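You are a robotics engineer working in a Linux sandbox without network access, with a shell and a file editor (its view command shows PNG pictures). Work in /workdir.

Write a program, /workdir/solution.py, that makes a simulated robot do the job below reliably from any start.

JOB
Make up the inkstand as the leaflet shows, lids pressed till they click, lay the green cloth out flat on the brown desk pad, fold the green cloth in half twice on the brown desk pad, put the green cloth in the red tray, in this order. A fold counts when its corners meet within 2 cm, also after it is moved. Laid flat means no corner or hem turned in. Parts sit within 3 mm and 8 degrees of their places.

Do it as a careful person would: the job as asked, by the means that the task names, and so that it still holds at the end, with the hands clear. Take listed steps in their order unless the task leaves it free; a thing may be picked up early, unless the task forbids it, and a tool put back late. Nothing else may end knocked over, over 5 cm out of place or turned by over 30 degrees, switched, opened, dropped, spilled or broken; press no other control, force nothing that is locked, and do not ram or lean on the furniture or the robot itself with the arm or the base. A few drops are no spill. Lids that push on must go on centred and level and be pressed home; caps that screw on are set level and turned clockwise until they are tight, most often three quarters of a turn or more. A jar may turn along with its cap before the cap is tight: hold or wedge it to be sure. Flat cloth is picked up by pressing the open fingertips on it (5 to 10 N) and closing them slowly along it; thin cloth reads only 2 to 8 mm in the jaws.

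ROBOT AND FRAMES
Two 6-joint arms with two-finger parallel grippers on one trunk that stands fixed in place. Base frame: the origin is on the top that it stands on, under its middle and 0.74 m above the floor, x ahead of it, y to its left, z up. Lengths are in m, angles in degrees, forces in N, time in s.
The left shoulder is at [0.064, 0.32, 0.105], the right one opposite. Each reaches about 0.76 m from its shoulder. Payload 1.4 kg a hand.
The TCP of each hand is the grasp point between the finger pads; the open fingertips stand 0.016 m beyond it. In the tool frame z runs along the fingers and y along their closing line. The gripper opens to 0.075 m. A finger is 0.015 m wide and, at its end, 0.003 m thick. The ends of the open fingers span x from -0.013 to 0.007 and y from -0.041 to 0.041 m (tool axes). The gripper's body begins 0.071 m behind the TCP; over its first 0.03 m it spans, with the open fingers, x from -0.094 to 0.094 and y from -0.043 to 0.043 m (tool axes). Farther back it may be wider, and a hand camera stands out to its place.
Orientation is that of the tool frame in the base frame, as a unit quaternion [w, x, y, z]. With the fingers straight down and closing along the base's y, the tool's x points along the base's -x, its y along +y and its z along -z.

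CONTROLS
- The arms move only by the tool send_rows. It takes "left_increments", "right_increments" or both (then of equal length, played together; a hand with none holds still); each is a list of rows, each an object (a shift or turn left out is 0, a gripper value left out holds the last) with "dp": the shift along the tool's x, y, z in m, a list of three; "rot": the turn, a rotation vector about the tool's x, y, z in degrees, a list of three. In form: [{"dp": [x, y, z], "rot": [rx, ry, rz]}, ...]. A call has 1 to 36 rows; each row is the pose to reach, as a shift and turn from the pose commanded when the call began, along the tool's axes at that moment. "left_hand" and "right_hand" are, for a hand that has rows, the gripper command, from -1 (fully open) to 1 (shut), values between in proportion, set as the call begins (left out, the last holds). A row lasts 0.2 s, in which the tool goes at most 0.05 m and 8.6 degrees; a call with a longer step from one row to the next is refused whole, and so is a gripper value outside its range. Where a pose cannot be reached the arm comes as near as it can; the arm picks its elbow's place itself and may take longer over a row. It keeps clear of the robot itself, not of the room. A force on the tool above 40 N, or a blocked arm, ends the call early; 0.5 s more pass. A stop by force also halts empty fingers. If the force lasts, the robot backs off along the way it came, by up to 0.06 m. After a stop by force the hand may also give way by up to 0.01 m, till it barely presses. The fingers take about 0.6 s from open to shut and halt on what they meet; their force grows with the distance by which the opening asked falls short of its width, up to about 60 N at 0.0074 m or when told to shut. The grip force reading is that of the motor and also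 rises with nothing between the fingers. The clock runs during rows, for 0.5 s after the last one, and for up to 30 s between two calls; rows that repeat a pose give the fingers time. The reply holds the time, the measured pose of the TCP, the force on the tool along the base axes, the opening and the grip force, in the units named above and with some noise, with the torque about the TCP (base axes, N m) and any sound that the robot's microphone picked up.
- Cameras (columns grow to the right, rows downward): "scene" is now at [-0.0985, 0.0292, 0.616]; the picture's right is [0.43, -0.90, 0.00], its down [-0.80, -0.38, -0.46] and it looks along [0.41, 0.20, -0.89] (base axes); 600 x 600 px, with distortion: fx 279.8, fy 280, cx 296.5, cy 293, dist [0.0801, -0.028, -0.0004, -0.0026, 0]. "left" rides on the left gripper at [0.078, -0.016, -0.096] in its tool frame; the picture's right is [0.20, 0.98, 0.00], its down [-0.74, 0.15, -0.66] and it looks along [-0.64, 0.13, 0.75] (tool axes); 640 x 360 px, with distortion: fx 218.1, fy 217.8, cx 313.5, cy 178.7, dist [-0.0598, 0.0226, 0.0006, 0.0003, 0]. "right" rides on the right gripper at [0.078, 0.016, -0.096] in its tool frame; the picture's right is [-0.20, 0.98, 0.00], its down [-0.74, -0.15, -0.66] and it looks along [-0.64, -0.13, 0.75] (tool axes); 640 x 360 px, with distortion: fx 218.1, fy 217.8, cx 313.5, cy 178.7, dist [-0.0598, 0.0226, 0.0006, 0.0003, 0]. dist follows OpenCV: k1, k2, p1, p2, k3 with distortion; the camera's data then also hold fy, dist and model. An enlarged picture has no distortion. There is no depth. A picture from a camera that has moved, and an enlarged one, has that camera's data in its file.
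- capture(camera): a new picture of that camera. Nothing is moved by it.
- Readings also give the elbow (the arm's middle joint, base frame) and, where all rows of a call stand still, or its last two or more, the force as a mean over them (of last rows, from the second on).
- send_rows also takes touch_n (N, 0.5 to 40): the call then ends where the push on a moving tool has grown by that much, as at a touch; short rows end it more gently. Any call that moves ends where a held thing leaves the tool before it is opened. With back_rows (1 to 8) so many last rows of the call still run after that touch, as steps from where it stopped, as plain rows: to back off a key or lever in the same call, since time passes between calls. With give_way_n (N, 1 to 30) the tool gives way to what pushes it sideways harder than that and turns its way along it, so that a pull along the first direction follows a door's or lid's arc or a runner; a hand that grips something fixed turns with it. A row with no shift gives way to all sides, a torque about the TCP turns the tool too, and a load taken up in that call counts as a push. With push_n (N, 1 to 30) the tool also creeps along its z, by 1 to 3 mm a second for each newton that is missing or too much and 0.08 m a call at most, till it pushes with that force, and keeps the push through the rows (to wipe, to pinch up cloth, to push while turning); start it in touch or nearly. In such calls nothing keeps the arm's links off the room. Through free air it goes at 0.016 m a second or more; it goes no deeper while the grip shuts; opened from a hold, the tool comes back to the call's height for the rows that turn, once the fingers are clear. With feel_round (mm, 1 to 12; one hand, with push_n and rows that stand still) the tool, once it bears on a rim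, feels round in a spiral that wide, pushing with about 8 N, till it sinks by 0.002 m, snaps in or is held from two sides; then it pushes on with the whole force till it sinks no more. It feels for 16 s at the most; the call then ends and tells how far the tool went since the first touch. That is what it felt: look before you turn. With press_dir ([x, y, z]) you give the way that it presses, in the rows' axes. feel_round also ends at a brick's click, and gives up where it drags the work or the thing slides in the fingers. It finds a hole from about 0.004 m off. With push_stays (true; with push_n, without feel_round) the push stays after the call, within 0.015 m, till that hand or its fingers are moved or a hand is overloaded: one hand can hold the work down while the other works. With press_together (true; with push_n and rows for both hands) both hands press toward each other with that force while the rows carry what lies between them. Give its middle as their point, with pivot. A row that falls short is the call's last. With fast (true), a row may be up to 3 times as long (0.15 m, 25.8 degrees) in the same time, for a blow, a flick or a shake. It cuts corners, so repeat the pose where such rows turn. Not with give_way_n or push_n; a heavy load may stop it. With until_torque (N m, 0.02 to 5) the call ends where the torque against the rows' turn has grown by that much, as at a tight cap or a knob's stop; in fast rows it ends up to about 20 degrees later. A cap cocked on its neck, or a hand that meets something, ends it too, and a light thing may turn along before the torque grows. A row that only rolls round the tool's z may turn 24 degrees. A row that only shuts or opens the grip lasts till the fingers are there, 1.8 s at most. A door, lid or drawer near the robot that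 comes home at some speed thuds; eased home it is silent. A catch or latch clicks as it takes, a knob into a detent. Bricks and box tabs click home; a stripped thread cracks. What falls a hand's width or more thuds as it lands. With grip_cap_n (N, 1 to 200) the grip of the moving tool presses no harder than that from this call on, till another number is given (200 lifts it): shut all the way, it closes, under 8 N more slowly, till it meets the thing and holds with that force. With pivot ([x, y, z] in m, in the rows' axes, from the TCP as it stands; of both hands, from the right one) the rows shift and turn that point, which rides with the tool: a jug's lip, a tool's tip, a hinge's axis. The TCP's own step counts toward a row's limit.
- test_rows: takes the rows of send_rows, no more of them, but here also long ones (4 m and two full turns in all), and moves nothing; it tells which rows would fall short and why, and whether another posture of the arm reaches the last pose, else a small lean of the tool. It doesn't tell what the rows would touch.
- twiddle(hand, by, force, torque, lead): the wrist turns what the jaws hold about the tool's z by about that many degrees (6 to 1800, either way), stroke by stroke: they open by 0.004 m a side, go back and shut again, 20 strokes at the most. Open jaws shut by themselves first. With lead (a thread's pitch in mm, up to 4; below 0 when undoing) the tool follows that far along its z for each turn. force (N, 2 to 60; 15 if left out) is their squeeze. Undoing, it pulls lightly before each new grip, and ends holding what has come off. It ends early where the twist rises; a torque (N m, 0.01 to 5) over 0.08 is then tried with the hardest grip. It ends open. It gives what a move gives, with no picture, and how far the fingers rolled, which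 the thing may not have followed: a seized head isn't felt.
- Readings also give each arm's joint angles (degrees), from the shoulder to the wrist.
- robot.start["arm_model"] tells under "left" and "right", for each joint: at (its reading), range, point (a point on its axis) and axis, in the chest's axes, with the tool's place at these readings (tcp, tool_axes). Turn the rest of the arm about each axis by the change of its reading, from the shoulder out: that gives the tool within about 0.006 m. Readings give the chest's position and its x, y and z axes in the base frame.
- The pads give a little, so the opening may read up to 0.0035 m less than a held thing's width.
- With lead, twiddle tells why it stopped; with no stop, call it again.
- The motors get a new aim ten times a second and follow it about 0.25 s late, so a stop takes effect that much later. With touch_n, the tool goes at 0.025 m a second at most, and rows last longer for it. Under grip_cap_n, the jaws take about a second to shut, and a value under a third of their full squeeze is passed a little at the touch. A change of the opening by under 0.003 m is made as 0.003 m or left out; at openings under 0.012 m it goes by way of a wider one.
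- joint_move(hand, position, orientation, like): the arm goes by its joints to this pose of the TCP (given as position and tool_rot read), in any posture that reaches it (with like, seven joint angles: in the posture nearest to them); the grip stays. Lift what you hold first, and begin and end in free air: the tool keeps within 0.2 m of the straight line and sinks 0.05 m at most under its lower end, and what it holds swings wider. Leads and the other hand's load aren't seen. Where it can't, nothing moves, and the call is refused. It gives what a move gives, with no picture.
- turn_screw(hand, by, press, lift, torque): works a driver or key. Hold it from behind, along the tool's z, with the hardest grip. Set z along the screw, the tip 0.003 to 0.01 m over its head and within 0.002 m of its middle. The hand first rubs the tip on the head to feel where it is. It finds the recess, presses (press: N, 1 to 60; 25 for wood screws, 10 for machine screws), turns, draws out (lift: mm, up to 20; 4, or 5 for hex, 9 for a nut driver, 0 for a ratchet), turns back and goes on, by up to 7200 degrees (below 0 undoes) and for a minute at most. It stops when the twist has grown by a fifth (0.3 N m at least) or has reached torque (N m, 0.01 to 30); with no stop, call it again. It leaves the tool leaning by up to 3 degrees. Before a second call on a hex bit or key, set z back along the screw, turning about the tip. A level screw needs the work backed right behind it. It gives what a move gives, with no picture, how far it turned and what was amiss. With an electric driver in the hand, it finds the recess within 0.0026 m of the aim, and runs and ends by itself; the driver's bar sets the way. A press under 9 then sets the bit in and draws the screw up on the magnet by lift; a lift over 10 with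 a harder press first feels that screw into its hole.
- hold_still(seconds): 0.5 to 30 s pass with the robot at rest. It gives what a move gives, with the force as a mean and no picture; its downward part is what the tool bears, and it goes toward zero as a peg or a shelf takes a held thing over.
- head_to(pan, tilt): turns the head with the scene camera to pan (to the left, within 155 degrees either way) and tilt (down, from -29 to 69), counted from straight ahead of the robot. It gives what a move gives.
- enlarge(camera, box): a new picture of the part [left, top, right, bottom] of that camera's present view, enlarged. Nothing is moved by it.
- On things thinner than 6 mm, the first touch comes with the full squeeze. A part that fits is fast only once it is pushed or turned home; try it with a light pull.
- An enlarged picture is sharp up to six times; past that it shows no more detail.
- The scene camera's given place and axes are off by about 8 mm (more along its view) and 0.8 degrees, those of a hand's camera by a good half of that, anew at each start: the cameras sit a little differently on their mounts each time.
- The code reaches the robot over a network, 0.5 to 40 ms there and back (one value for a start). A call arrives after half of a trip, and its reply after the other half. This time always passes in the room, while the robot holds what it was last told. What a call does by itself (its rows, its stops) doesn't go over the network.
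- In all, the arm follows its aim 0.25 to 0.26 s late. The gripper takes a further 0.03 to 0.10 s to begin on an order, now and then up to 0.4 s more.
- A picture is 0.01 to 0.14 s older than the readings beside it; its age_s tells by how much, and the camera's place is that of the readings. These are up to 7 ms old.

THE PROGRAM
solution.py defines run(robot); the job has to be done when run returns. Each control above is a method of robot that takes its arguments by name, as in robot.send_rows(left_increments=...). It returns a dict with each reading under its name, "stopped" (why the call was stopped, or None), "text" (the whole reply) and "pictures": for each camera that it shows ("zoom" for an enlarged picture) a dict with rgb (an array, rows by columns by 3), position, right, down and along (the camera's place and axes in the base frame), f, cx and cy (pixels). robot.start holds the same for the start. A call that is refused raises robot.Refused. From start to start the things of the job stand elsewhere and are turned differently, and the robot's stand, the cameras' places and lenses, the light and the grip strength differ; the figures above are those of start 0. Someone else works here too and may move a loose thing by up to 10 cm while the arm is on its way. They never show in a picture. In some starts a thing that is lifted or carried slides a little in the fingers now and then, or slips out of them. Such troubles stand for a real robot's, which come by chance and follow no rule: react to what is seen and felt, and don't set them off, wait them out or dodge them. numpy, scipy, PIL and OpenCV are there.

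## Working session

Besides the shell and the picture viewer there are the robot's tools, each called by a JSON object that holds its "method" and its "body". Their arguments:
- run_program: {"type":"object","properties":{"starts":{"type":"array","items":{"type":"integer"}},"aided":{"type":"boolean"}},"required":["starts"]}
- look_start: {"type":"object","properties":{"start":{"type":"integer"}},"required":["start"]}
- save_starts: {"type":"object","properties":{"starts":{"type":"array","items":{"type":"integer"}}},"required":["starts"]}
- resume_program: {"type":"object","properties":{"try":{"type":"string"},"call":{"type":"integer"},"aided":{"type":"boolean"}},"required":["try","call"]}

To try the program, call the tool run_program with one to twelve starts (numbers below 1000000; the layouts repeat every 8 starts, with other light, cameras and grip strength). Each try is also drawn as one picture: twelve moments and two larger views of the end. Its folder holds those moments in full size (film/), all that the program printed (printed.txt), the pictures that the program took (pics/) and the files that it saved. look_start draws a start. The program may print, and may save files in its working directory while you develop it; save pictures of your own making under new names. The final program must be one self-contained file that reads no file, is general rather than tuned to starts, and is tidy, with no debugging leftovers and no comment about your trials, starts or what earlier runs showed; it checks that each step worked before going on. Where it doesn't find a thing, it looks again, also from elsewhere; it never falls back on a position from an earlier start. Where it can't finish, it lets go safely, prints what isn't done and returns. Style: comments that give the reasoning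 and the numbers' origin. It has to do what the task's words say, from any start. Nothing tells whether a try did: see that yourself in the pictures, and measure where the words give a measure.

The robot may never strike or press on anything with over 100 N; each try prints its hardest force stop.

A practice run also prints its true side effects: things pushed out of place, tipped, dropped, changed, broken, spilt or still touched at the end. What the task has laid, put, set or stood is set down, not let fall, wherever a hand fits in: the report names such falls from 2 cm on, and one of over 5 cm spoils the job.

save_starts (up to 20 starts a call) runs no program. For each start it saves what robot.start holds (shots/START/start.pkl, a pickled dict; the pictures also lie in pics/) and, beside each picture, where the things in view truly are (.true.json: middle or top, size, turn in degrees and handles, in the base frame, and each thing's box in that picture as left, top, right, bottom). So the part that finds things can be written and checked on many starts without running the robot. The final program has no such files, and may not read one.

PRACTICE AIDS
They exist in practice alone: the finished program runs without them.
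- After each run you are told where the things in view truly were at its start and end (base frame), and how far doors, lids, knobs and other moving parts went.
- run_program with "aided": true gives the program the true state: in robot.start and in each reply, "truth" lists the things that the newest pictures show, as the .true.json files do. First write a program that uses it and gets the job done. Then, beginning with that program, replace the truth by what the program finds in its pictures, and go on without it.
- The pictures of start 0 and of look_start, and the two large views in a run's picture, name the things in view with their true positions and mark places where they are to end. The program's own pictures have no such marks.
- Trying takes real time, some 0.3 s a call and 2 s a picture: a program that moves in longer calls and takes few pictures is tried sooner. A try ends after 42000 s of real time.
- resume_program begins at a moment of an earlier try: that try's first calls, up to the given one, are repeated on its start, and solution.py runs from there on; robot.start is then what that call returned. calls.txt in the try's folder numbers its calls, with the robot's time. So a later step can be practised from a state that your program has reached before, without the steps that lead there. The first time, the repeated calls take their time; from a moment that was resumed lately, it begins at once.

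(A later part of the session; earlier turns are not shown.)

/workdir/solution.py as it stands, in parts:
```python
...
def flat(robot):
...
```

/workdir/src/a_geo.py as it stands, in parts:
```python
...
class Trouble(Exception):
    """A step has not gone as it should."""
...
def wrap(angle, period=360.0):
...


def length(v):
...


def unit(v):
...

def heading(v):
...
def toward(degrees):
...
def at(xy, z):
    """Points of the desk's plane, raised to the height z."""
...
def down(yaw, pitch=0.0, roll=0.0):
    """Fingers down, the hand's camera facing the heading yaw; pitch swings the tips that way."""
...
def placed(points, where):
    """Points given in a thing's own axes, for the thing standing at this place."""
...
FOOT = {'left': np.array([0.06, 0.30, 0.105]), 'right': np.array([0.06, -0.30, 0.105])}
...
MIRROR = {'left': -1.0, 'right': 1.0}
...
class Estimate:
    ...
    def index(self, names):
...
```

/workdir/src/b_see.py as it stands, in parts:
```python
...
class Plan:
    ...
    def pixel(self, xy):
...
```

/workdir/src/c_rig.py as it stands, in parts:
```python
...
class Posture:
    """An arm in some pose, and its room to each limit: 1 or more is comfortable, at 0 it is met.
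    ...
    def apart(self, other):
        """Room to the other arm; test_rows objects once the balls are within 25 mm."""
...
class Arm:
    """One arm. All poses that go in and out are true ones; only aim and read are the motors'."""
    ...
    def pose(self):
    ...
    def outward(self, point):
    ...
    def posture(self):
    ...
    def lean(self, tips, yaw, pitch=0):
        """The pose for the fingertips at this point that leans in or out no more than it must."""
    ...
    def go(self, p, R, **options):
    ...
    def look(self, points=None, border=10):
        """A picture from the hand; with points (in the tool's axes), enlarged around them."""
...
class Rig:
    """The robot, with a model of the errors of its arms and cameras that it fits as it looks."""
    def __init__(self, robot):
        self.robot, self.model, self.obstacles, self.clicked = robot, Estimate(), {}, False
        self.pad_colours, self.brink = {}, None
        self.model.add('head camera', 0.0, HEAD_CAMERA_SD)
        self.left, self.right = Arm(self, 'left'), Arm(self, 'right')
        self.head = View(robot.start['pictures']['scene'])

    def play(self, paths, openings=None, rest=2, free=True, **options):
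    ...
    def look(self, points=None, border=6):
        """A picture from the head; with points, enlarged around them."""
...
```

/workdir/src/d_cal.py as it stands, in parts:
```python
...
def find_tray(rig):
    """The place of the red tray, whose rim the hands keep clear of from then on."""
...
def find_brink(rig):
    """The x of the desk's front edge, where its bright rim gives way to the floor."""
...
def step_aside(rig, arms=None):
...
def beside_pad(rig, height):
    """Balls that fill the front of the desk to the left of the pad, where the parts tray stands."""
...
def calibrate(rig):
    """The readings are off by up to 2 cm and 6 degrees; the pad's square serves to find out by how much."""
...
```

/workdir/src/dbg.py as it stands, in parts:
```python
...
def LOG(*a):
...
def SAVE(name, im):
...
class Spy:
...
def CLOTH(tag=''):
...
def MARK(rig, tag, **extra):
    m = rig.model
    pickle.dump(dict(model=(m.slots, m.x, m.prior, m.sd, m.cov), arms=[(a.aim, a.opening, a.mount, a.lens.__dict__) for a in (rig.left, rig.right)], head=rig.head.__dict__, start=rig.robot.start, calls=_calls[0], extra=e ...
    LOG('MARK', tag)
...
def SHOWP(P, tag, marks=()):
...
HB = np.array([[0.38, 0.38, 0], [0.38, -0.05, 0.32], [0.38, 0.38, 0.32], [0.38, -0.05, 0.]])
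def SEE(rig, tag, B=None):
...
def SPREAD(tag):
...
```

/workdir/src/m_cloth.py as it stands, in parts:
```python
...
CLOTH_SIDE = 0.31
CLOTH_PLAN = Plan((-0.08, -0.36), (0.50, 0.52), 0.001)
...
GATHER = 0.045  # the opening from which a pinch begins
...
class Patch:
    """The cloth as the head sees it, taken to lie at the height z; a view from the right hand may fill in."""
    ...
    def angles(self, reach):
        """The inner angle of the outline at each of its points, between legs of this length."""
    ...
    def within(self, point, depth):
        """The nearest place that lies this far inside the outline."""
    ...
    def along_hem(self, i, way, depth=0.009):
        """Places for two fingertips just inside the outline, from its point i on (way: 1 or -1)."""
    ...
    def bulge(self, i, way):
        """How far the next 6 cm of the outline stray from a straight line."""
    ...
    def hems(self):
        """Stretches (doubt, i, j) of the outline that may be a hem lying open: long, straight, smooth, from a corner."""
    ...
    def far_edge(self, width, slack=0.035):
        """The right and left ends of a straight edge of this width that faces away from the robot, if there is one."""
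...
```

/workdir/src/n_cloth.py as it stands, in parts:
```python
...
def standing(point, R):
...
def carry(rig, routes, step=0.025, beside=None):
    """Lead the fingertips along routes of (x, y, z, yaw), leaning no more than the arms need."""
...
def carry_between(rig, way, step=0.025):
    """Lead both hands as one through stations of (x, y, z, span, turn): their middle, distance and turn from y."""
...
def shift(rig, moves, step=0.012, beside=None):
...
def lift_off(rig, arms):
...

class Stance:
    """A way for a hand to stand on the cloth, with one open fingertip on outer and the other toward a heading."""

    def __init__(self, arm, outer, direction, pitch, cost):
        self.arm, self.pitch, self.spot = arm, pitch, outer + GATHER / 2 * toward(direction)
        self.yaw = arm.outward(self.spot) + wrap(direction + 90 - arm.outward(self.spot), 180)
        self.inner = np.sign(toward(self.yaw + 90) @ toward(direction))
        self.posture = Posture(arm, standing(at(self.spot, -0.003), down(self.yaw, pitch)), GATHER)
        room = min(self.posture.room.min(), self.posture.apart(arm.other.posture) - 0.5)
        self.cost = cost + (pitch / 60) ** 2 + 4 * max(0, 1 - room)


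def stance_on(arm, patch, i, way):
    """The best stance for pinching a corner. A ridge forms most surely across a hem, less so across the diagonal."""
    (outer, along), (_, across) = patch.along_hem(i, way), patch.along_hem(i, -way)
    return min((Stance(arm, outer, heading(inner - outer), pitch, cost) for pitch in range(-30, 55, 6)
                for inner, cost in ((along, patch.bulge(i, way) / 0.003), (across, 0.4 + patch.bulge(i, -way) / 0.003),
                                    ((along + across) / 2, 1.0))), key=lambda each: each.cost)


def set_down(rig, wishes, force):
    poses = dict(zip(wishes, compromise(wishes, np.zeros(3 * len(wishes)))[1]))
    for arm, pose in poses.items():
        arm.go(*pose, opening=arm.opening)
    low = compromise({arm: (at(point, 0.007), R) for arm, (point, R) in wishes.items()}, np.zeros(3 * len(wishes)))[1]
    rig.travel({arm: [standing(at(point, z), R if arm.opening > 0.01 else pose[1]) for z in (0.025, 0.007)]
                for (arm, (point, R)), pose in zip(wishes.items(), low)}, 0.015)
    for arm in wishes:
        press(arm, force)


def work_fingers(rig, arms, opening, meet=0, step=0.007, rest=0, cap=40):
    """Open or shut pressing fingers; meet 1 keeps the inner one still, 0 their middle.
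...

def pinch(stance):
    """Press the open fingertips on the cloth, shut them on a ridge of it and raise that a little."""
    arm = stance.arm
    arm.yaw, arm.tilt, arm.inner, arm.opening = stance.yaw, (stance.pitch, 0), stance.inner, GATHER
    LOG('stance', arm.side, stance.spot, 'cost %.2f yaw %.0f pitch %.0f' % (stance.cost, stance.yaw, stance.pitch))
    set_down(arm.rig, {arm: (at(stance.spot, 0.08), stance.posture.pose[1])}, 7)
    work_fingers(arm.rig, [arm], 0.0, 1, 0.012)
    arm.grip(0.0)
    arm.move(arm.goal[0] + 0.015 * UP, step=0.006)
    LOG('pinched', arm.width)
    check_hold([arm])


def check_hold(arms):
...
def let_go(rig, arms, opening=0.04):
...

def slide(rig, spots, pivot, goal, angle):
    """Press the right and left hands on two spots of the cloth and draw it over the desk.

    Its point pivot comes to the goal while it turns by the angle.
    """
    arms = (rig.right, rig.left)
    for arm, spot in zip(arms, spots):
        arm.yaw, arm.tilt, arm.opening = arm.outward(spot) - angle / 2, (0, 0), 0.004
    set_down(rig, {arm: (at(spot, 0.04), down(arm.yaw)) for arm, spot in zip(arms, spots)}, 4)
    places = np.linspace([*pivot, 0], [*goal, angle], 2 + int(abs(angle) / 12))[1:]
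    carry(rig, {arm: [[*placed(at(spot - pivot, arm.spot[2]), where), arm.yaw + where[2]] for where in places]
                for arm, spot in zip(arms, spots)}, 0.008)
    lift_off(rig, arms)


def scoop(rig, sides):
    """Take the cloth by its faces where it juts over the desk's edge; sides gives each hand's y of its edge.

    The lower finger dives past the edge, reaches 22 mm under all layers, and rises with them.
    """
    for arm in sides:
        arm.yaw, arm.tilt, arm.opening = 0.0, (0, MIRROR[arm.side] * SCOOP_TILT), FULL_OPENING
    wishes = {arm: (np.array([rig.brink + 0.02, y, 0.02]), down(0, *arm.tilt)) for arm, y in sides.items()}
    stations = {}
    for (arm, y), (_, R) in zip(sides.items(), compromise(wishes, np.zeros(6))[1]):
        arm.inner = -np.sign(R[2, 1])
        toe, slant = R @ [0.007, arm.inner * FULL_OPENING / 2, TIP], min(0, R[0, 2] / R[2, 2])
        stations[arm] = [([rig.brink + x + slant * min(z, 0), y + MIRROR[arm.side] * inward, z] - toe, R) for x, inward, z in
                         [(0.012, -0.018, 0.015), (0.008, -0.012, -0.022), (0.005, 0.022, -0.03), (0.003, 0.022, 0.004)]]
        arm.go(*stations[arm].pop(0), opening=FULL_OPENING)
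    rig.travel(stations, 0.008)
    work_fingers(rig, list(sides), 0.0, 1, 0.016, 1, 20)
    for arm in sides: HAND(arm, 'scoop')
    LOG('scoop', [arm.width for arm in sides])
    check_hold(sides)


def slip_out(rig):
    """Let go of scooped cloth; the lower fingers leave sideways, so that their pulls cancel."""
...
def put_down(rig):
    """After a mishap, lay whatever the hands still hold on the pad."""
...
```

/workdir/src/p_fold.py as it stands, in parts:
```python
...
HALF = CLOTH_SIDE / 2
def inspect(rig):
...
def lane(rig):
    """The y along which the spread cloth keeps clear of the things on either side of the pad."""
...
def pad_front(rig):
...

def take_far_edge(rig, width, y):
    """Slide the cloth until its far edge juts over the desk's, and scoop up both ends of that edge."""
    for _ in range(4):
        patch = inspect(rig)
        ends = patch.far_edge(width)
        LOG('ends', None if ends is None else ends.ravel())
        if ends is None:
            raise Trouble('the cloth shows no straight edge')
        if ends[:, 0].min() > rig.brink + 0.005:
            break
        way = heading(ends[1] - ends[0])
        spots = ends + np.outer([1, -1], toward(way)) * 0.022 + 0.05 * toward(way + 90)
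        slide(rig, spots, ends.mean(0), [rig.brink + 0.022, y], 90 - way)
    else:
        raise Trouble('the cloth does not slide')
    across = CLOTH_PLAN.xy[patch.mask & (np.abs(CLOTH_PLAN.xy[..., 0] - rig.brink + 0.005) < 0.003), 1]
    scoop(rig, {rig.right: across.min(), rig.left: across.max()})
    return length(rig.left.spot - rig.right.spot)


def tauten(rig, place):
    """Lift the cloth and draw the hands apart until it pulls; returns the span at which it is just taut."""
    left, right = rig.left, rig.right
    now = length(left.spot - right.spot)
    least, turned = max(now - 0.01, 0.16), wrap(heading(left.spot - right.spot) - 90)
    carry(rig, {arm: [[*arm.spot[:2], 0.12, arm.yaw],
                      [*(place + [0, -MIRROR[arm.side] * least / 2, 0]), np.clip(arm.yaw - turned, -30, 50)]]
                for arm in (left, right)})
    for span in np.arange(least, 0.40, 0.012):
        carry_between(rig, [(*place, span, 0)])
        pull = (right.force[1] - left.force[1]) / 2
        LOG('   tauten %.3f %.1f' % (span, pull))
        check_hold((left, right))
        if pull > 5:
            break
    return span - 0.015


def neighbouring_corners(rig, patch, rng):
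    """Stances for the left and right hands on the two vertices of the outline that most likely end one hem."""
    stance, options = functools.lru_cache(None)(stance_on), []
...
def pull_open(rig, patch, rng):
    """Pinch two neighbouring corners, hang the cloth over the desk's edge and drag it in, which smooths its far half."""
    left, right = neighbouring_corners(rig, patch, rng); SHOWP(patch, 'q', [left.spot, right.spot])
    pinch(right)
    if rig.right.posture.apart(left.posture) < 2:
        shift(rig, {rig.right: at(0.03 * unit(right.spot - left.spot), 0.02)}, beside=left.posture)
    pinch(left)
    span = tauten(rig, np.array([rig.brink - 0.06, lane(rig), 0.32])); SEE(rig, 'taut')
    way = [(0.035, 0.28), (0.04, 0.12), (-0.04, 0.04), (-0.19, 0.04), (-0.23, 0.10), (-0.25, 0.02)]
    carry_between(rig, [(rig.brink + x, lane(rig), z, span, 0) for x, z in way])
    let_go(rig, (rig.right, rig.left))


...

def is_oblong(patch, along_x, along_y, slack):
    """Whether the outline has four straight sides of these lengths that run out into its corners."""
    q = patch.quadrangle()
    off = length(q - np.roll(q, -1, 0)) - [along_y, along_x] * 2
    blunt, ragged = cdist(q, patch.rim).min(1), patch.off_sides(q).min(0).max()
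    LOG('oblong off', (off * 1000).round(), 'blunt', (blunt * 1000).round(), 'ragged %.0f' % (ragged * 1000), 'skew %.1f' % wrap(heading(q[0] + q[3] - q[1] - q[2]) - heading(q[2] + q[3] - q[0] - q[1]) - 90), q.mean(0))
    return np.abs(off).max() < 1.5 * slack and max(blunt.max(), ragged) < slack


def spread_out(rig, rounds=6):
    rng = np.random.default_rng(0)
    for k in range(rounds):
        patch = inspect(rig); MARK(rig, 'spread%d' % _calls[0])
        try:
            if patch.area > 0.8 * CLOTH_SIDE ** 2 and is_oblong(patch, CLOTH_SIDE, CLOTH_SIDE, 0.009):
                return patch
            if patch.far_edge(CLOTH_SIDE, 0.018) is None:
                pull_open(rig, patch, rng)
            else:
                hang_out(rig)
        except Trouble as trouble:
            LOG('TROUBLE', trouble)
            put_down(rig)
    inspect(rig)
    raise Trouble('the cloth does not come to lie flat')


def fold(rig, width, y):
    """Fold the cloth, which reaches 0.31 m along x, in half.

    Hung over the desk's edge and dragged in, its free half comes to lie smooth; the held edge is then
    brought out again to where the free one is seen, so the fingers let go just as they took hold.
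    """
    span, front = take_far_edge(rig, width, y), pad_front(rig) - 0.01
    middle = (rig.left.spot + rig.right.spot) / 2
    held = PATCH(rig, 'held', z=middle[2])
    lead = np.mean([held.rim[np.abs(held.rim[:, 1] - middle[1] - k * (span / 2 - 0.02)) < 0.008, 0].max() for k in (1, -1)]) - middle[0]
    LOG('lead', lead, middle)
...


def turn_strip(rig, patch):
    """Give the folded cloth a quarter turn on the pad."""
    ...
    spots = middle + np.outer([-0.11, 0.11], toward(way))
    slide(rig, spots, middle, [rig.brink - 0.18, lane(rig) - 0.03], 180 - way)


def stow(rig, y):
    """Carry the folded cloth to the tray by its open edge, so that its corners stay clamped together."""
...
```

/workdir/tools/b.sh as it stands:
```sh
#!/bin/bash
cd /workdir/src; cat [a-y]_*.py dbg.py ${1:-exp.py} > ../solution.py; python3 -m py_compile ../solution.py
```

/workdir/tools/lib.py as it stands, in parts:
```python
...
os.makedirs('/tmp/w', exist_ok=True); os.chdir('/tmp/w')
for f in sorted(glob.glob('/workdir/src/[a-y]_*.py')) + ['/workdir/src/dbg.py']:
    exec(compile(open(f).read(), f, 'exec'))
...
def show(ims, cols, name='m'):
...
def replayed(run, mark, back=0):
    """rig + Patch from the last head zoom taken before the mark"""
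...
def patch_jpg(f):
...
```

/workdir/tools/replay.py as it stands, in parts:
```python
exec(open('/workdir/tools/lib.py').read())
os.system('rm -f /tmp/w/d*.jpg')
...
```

View /workdir/pics/m.png

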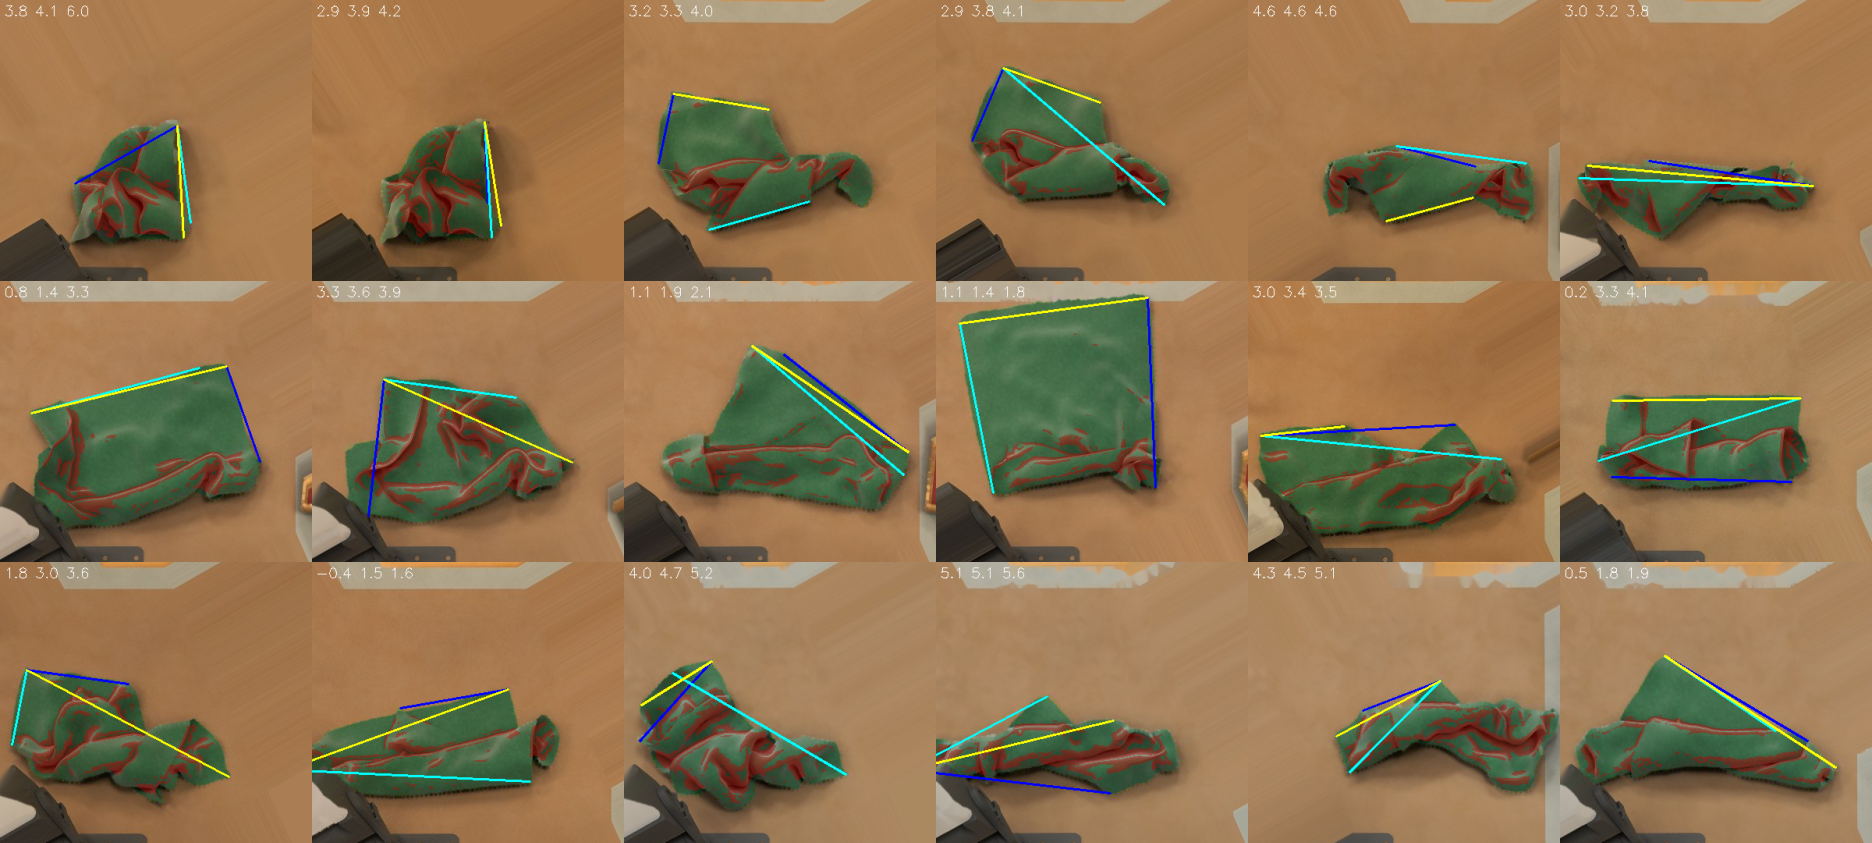

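```bash
cd /workdir && python3 - <<'EOF'
p='/workdir/src/n_cloth.py'; s=open(p).read()
a=s.index("class Stance:"); b=s.index("def set_down(")
s=s[:a]+'''class Stance:
    """A way for a hand to stand on the cloth, with one open fingertip on outer and the other toward a heading."""

    def __init__(self, arm, outer, direction, pitch, cost):
        self.arm, self.pitch, self.spot = arm, pitch, outer + GATHER / 2 * toward(direction)
        self.yaw = arm.outward(self.spot) + wrap(direction + 90 - arm.outward(self.spot), 180)
        self.inner, R = np.sign(toward(self.yaw + 90) @ toward(direction)), down(self.yaw, pitch)
        self.open = Posture(arm, standing(at(self.spot, -0.005), R), GATHER)
        self.shut = Posture(arm, standing(at(outer + GATHER * toward(direction), -0.005), R), 0.0)
        room = min(min(each.room.min(), each.apart(arm.other.posture) - 0.5) for each in (self.open, self.shut))
        self.cost = cost + (pitch / 60) ** 2 + 4 * max(0, 1.2 - room)


def stance_on(arm, patch, i, way):
    """The best stance for pinching an end of a hem. A ridge forms most surely across a hem, less so on the bias."""
    corner = patch.angles(0.03)[i] < 150
    outer, along = patch.along_hem(i + (0 if corner else 6 * way), way)
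    choices = [(along, patch.bulge(i, way) / 0.005)]
    if corner:
        across = patch.along_hem(i, -way)[1]
        choices += [(across, 0.6 + patch.bulge(i, -way) / 0.005), ((along + across) / 2, 1.0)]
    return min((Stance(arm, outer, heading(inner - outer), pitch, cost) for pitch in range(-32, 50, 8)
                for inner, cost in choices), key=lambda each: each.cost)


'''+s[b:]
s=s.replace("stance.posture.pose[1])}, 7)","stance.open.pose[1])}, 7)")
s=s.replace("def pinch(stance):","def pinch(stance, meet):").replace("work_fingers(arm.rig, [arm], 0.0, 1, 0.012)","work_fingers(arm.rig, [arm], 0.0, meet, 0.012)")
a=s.index("def slide("); b=s.index("def scoop(")
s=s[:a]+'''def slide(rig, spots, pivot, goal, angle):
    """Press the hands on their spots of the cloth and draw it over the desk.

    Its point pivot comes to the goal while it turns by the angle.
    """
    for arm, spot in spots.items():
        arm.yaw, arm.tilt, arm.opening = arm.outward(spot) - angle / 2, (0, 0), 0.004
    set_down(rig, {arm: (at(spot, 0.04), down(arm.yaw)) for arm, spot in spots.items()}, 4)
    places = np.linspace([*pivot, 0], [*goal, angle], 2 + int(abs(angle) / 12))[1:]
    carry(rig, {arm: [[*placed(at(spot - pivot, arm.spot[2]), where), arm.yaw + where[2]] for where in places]
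                for arm, spot in spots.items()}, 0.008)
    lift_off(rig, spots)


'''+s[b:]
open(p,'w').write(s)

p='/workdir/src/p_fold.py'; s=open(p).read()
a=s.index("def take_far_edge("); b=s.index("def is_oblong(")
s=s[:a]+'''def take_far_edge(rig, width, y):
    """Slide the cloth until its far edge juts over the desk's, and scoop up both ends of that edge.

    An overhang droops and then cannot be measured, so the last push starts from a place seen, and is straight.
    """
    sent = False
    for _ in range(7):
        patch = inspect(rig)
        ends = patch.far_edge(width)
        LOG('ends', None if ends is None else ends.ravel())
        if ends is None:
            raise Trouble('the cloth shows no straight edge')
        if sent and ends[:, 0].min() > rig.brink + 0.002:
            break
        way = heading(ends[1] - ends[0])
        sent = abs(way - 90) < 4 and ends[:, 0].max() < rig.brink - 0.006
        spots = ends + np.outer([1, -1], toward(way)) * 0.022 + 0.05 * toward(way + 90)
        slide(rig, dict(zip(rig.arms, spots)), ends.mean(0), [rig.brink + (0.02 if sent else -0.025), y], 90 - way)
    else:
        raise Trouble('the cloth does not slide')
    across = CLOTH_PLAN.xy[patch.mask & (np.abs(CLOTH_PLAN.xy[..., 0] - rig.brink + 0.008) < 0.003), 1]
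    scoop(rig, {rig.right: across.min(), rig.left: across.max()})
    return length(rig.left.spot - rig.right.spot)


def draw_in(rig, patch):
    """Pull cloth that hangs over the desk's edge back onto the pad."""
    spots = [patch.within([rig.brink - 0.16, patch.middle[1] + side], 0.015) for side in (-0.11, 0.11)]
    spots = dict(zip(rig.arms, spots)) if spots[1][1] - spots[0][1] > 0.13 else {rig.right: patch.within(np.mean(spots, 0), 0.015)}
    slide(rig, spots, patch.middle, [patch.middle[0] - 0.09, lane(rig) - 0.02], 0)


def tauten(rig, place):
    """Lift the cloth and draw the hands apart until it pulls, or as far as a hem reaches; returns their distance."""
    left, right = rig.left, rig.right
    least = np.clip(length(left.spot - right.spot) - 0.01, 0.085, 0.24)
    turned = wrap(heading(left.spot - right.spot) - 90)
    carry(rig, {arm: [[*arm.spot[:2], 0.12, arm.yaw],
                      [*(place + [0, -MIRROR[arm.side] * least / 2, 0]), np.clip(arm.yaw - turned, -30, 50)]]
                for arm in rig.arms})
    for span in np.arange(least, CLOTH_SIDE - 0.02, 0.012):
        carry_between(rig, [(*place, span, 0)])
        pull = (right.force[1] - left.force[1]) / 2
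        check_hold(rig.arms)
        if pull > 5:
            break
    LOG('   tauten %.3f -> %.3f %.1f' % (least, span, pull))
    return max(least, span - 0.02)


def stances_on_hem(rig, patch, rng):
    """Stances for the left and right hands on the ends of the likeliest hem; chance keeps a miss from recurring."""
    stance, options = functools.lru_cache(None)(stance_on), []
    for doubt, i, j in patch.hems():
        if options and doubt > min(option[0] for option in options):
            break
        for one, other in (((i, 1), (j, -1)), ((j, -1), (i, 1))):
            turned = wrap(heading(patch.rim[one[0]] - patch.rim[other[0]]) - 90)
            if abs(turned) < 110:
                left, right = stance(rig.left, patch, *one), stance(rig.right, patch, *other)
                # What was held last, or never lifted, lies near and may be twisted.
                near = np.interp(patch.rim[[i, j], 0], [rig.brink - 0.25, rig.brink - 0.19], [1, 0]).sum()
                if max(left.cost, right.cost) < 3.5:
                    cost = doubt + near + (left.cost + right.cost) / 2 + (turned / TURN[0]) ** 2 + 0.7 * rng.random()
                    options.append((cost, left, right))
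    for c, left, right in sorted(options, key=lambda o: o[0])[:3]: LOG('option', left.spot.round(3), right.spot.round(3), '%.1f %.1f %.1f' % (left.cost, right.cost, c))
    if not options:
        raise Trouble('the hands cannot get at the cloth')
    return min(options, key=lambda option: option[0])[1:]
TURN = [100]


def pull_open(rig, patch, rng):
    """Pinch both ends of a hem, hang the cloth over the desk's edge and drag it in, which smooths its far half."""
    left, right = stances_on_hem(rig, patch, rng); SHOWP(patch, 'q', [left.spot, right.spot])
    # Where the hands are close they shut outward, which leaves them more room between them.
    meet = 1 if right.shut.apart(left.shut) > 1.5 else 0
    pinch(right, meet)
    if not meet:
        shift(rig, {rig.right: at(0.01 * unit(right.spot - left.spot), 0.01)}, beside=left.shut)
    pinch(left, meet)
    y = lane(rig) - 0.015
    span = tauten(rig, np.array([rig.brink - 0.06, y, 0.32])); SEE(rig, 'taut')
    way = [(0.035, 0.28), (0.04, 0.12), (-0.04, 0.04), (-0.20, 0.04), (-0.24, 0.08), (-0.285, 0.02)]
    carry_between(rig, [(rig.brink + x, y, z, span, 0) for x, z in way])
    let_go(rig, rig.arms)


def hang_out(rig):
    """Lift the cloth by its far corners until the near ones fall open, and lay it down outward."""
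    span, y = take_far_edge(rig, CLOTH_SIDE, lane(rig)), lane(rig)
    near = FOOT['left'][0] + 0.14  # no nearer can the left hand be held that high
    carry_between(rig, [(x, y, z, span, 0) for x, z in [(rig.brink - 0.02, 0.15), (near + 0.1, 0.325), (near, 0.325)]])
    rig.robot.hold_still(seconds=1.5); SEE(rig, 'hang', HB - [0.15, 0, 0])
    far = rig.brink + 0.01
    carry_between(rig, [(x, y, z, span, 0) for x, z in [(near, 0.29), (near + 0.06, 0.255), (far, 0.03), (far, 0.006)]], step=0.015)
    check_hold(rig.arms)
    slip_out(rig); rig.look(); CLOTH('laid')
    spots = {arm: np.array([far - 0.26, y - MIRROR[arm.side] * 0.10]) for arm in rig.arms}
    slide(rig, spots, [far + 0.008, y], [pad_front(rig), y], 0)


def lies_flat(rig):
    """Whether the cloth lies flat. The left shoulder hides one corner from the head, so the right hand looks there."""
    rig.right.go(*rig.right.lean([0.24, lane(rig) + 0.02, 0.10], 110))
    second = rig.right.look(); SAVE('second', second.rgb)
    step_aside(rig)
    patch = Patch(rig, second=second); SHOWP(patch, 'flat')
    LOG('creased', patch.creased.sum())
    return is_oblong(patch, CLOTH_SIDE, CLOTH_SIDE, 0.011)


'''+s[b:]
a=s.index("def spread_out("); b=s.index("def fold(")
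s=s[:a]+'''def spread_out(rig, rounds=12):
    rng = np.random.default_rng(0)
    for k in range(rounds):
        patch = inspect(rig); MARK(rig, 'spread%d' % _calls[0])
        try:
            if patch.area > 0.9 * CLOTH_SIDE ** 2 and lies_flat(rig):
                return
            if patch.area > 0.6 * CLOTH_SIDE ** 2 and patch.far_edge(CLOTH_SIDE, 0.018) is not None:
                hang_out(rig)
            elif patch.rim[:, 0].max() > rig.brink - 0.006:
                draw_in(rig, patch)
            else:
                pull_open(rig, patch, rng)
        except Trouble as trouble:
            LOG('TROUBLE', trouble)
            put_down(rig)
        TURN[0] = 100
    inspect(rig)
    raise Trouble('the cloth does not come to lie flat')


'''+s[b:]
s=s.replace("slide(rig, spots, middle, [rig.brink - 0.18","slide(rig, dict(zip(rig.arms, spots)), middle, [rig.brink - 0.18")
s=s.replace("(rig.right, rig.left)","rig.arms")
open(p,'w').write(s)
p='/workdir/src/c_rig.py'; s=open(p).read()
s=s.replace("""        self.left, self.right = Arm(self, 'left'), Arm(self, 'right')
""","""        self.left, self.right = Arm(self, 'left'), Arm(self, 'right')
        self.arms = (self.right, self.left)
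""")
open(p,'w').write(s)
p='/workdir/src/dbg.py'; s=open(p).read()
s=s.replace("('robot', 'model', 'left', 'right', 'head')","('robot', 'model', 'left', 'right', 'head', 'arms')")
s+="""def START():
    return int(os.getcwd().split('start')[-1]) if 'start' in os.getcwd() else 0
"""
open(p,'w').write(s)
EOF
cat > src/exp.py <<'EOF'
def main(robot):
    rig = Rig(Spy(robot)); L, R = rig.left, rig.right
    calibrate(rig); rig.brink = find_brink(rig); find_tray(rig); rig.obstacles['parts tray'] = beside_pad(rig, 0.04); LOG('pad', rig.model['pad'], rig.brink, os.getcwd()); MARK(rig, 'cal')
    TURN[0] = 35
    spread_out(rig, 7); MARK(rig, 'flat')
    patch = fold(rig, CLOTH_SIDE, lane(rig)); MARK(rig, 'fold1')
    turn_strip(rig, patch); MARK(rig, 'turned')
    fold(rig, HALF, lane(rig) - 0.05); SPREAD('fold2'); MARK(rig, 'fold2')
    stow(rig, lane(rig) - 0.05); SPREAD('end')
EOF
tools/b.sh; cat > /tmp/t8.py <<'EOF'
exec(open('/workdir/tools/lib.py').read())
import time
ims=[]
fs=['067_start0/d014','067_start2/d014','067_start5/d014','067_start9/d014','067_start0/d017','067_start0/d023','067_start11/d016','067_start11/d021','067_start2/d017','067_start6/d017','067_start9/d017','067_start9/d020']
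for f in fs:
    rig,d=replayed(f.split('/')[0],'cal'); TURN[0]=35 if '014' in f else 100
    P=patch_jpg('/workdir/runs/%s_p.jpg'%f); t=time.time()
    l,r=stances_on_hem(rig,P,np.random.default_rng(0)); print(f,'%.1fs'%(time.time()-t),np.round([l.yaw,l.pitch,l.cost,r.yaw,r.pitch,r.cost,r.shut.apart(l.shut)],1))
    im=np.ascontiguousarray(P.rgb.astype(np.uint8))
    for s,c in ((l,(0,255,255)),(r,(255,0,0))):
        for k in (-1,1): cv2.circle(im,tuple(int(t) for t in CLOTH_PLAN.pixel(s.spot+k*GATHER/2*toward(s.yaw+90))),4,c,2 if k==s.inner else -1)
    ims.append(cv2.resize(im[::-1,::-1][60:420,130:530],None,fx=0.7,fy=0.7,interpolation=cv2.INTER_AREA))
show(ims,6)
EOF
python3 /tmp/t8.py
```

```text
067_start0/d014 1.1s [-10.9 -24.    1.2  50.   24.    1.2  -3. ]
067_start2/d014 1.8s [54.5  0.   0.7 50.1 24.   1.2 -1.9]
067_start5/d014 1.4s [ 47.2 -24.    1.2 154.4  32.    1.3  -1.4]
067_start9/d014 2.0s [57.1  0.   0.8 51.  24.   1.2 -1.9]
067_start0/d017 1.3s [-59.6   0.    1.   51.4  32.    1.3  -2. ]
067_start0/d023 0.8s [-89.1   0.    1.    5.    0.    0.4  -1.4]
067_start11/d016 0.3s [-34.7   0.    1.   11.3  16.    0.7   0.6]
067_start11/d021 0.5s [-21.    0.    0.9 137.6   0.    0.3   0.8]
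067_start2/d017 0.7s [10.5  0.   0.5 38.7  8.   0.3  1.3]
067_start6/d017 0.8s [ 75.3   0.    0.9 144.6   0.    1.    2. ]
067_start9/d017 0.7s [46.9  0.   0.4 69.  40.   1.4 -2.3]
067_start9/d020 1.4s [-92.8   0.    1.   47.6   0.    1.   -4.1]
```

View /workdir/pics/m.png

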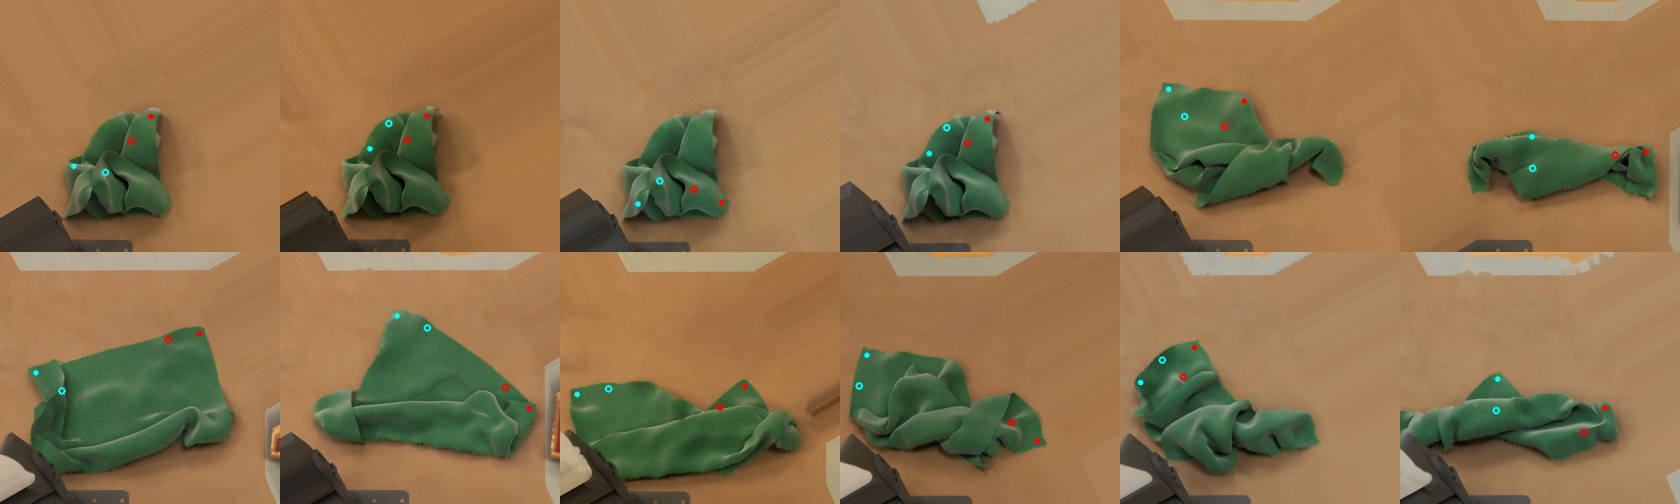

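```bash
cd /workdir && python3 - <<'EOF'
p='/workdir/src/n_cloth.py'; s=open(p).read()
a=s.index("class Stance:"); b=s.index("def set_down(")
s=s[:a]+'''class Stance:
    """A way for a hand to stand on the cloth, with one open fingertip on outer and the other toward a heading.

    On spread cloth the inner finger stays (meet 1), so that the rest lies as it was seen;
    on a heap the fingers meet halfway (meet 0), or they would dig into more layers.
    """

    def __init__(self, arm, outer, direction, pitch, meet, cost):
        self.arm, self.pitch, self.meet = arm, pitch, meet
        self.spot, self.ridge = (outer + share * GATHER / 2 * toward(direction) for share in (1, 1 + meet))
        self.yaw = arm.outward(self.spot) + wrap(direction + 90 - arm.outward(self.spot), 180)
        self.inner, R = np.sign(toward(self.yaw + 90) @ toward(direction)), down(self.yaw, pitch)
        self.open = Posture(arm, standing(at(self.spot, -0.005), R), GATHER)
        self.shut = Posture(arm, standing(at(self.ridge, -0.005), R), 0.0)
        room = min(min(each.room.min(), each.apart(arm.other.posture) - 0.5) for each in (self.open, self.shut))
        self.cost = cost + (pitch / 60) ** 2 + 4 * max(0, 1.2 - room)


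def stances_on(arm, patch, i, way):
    """Stances for pinching an end of a hem. A ridge forms most surely across a hem, least so on the bias."""
    corner = patch.angles(0.03)[i] < 150
    outer, inner = patch.along_hem(i + (0 if corner else 6 * way), way)
    along = heading(inner - outer)
    choices = [(along, patch.bulge(i, way) / 0.005), (along + 90 * way, 1.0)]
    if corner:
        across = wrap(heading(patch.along_hem(i, -way)[1] - outer) - along)
        choices[1:] = [(along + np.clip(across, -95, 95), 0.6 + patch.bulge(i, -way) / 0.01), (along + across / 2, 1.0)]
    meet = int(patch.area > 0.24 * CLOTH_SIDE ** 2)
    best = [min((Stance(arm, outer, direction, pitch, meet, cost) for pitch in range(-32, 50, 8)), key=lambda each: each.cost)
            for direction, cost in choices]
    return [each for each in best if each.cost < 3.5]


'''+s[b:]
s=s.replace("def pinch(stance, meet):","def pinch(stance):").replace("work_fingers(arm.rig, [arm], 0.0, meet, 0.012)","work_fingers(arm.rig, [arm], 0.0, stance.meet, 0.012)")
open(p,'w').write(s)
p='/workdir/src/p_fold.py'; s=open(p).read()
a=s.index("    stance, options = functools"); b=s.index("    for c, left, right in sorted(options")
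s=s[:a]+'''    stances, options = functools.lru_cache(None)(stances_on), []
    for doubt, i, j in patch.hems():
        if options and doubt > min(option[0] for option in options):
            break
        # What was held last lies near, and may be twisted.
        doubt += np.interp(patch.rim[[i, j], 0], [rig.brink - 0.25, rig.brink - 0.19], [1, 0]).sum() + 0.7 * rng.random()
        for one, other in (((i, 1), (j, -1)), ((j, -1), (i, 1))):
            turned = wrap(heading(patch.rim[one[0]] - patch.rim[other[0]]) - 90)
            if abs(turned) < 110:
                options += [(doubt + (left.cost + right.cost) / 2 + (turned / TURN[0]) ** 2
                             + (max(0, 0.12 - length(left.ridge - right.ridge)) / 0.035) ** 2, left, right)
                            for left in stances(rig.left, patch, *one) for right in stances(rig.right, patch, *other)]
'''+s[b:]
a=s.index("    # Where the hands are close they"); b=s.index("    y = lane(rig) - 0.015")
s=s[:a]+'''    pinch(right)
    apart = right.ridge - left.ridge
    nearest = min(left.open, left.shut, key=right.shut.apart)
    shift(rig, {rig.right: at(max(0, 0.10 - length(apart)) * unit(apart), 0.0)}, beside=nearest)
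    pinch(left)
'''+s[b:]
open(p,'w').write(s)
EOF
sed -i 's/r.shut.apart(l.shut)\]/r.shut.apart(l.shut),100*length(l.ridge-r.ridge)]/' /tmp/t8.py; tools/b.sh; python3 /tmp/t8.py
```

```text
067_start0/d014 1.1s [-10.9 -24.    1.2  91.4  16.    1.   -2.1  10.3]
067_start2/d014 1.8s [-10.1 -24.    1.2  91.3  16.    1.   -2.2  10.4]
067_start5/d014 1.5s [ 47.2 -24.    1.2 112.   24.    1.3  -0.2   9.6]
067_start9/d014 1.9s [-12.5 -32.    1.3  92.6  16.    1.3  -1.9  10.7]
067_start0/d017 1.1s [76.7  0.   1.  86.  24.   1.  -1.  11.7]
067_start0/d023 0.8s [-108.2    0.     0.8    5.     0.     0.4   -0.2   14.8]
067_start11/d016 0.3s [-34.7   0.    1.  106.3   0.    0.7   0.8  21.2]
067_start11/d021 0.5s [-21.    0.    0.9 137.6   0.    0.3   0.8  14.2]
067_start2/d017 0.7s [10.5  0.   0.5 38.7  8.   0.3  1.3 16.2]
067_start6/d017 0.7s [ 80.2   0.    0.8 144.6   0.    1.    2.   22. ]
067_start9/d017 1.3s [ 82.7   0.    1.  160.7  24.    1.2   1.   17.1]
067_start9/d020 1.8s [40.3  0.   0.9 47.6  0.   1.  -0.4 16.1]
```

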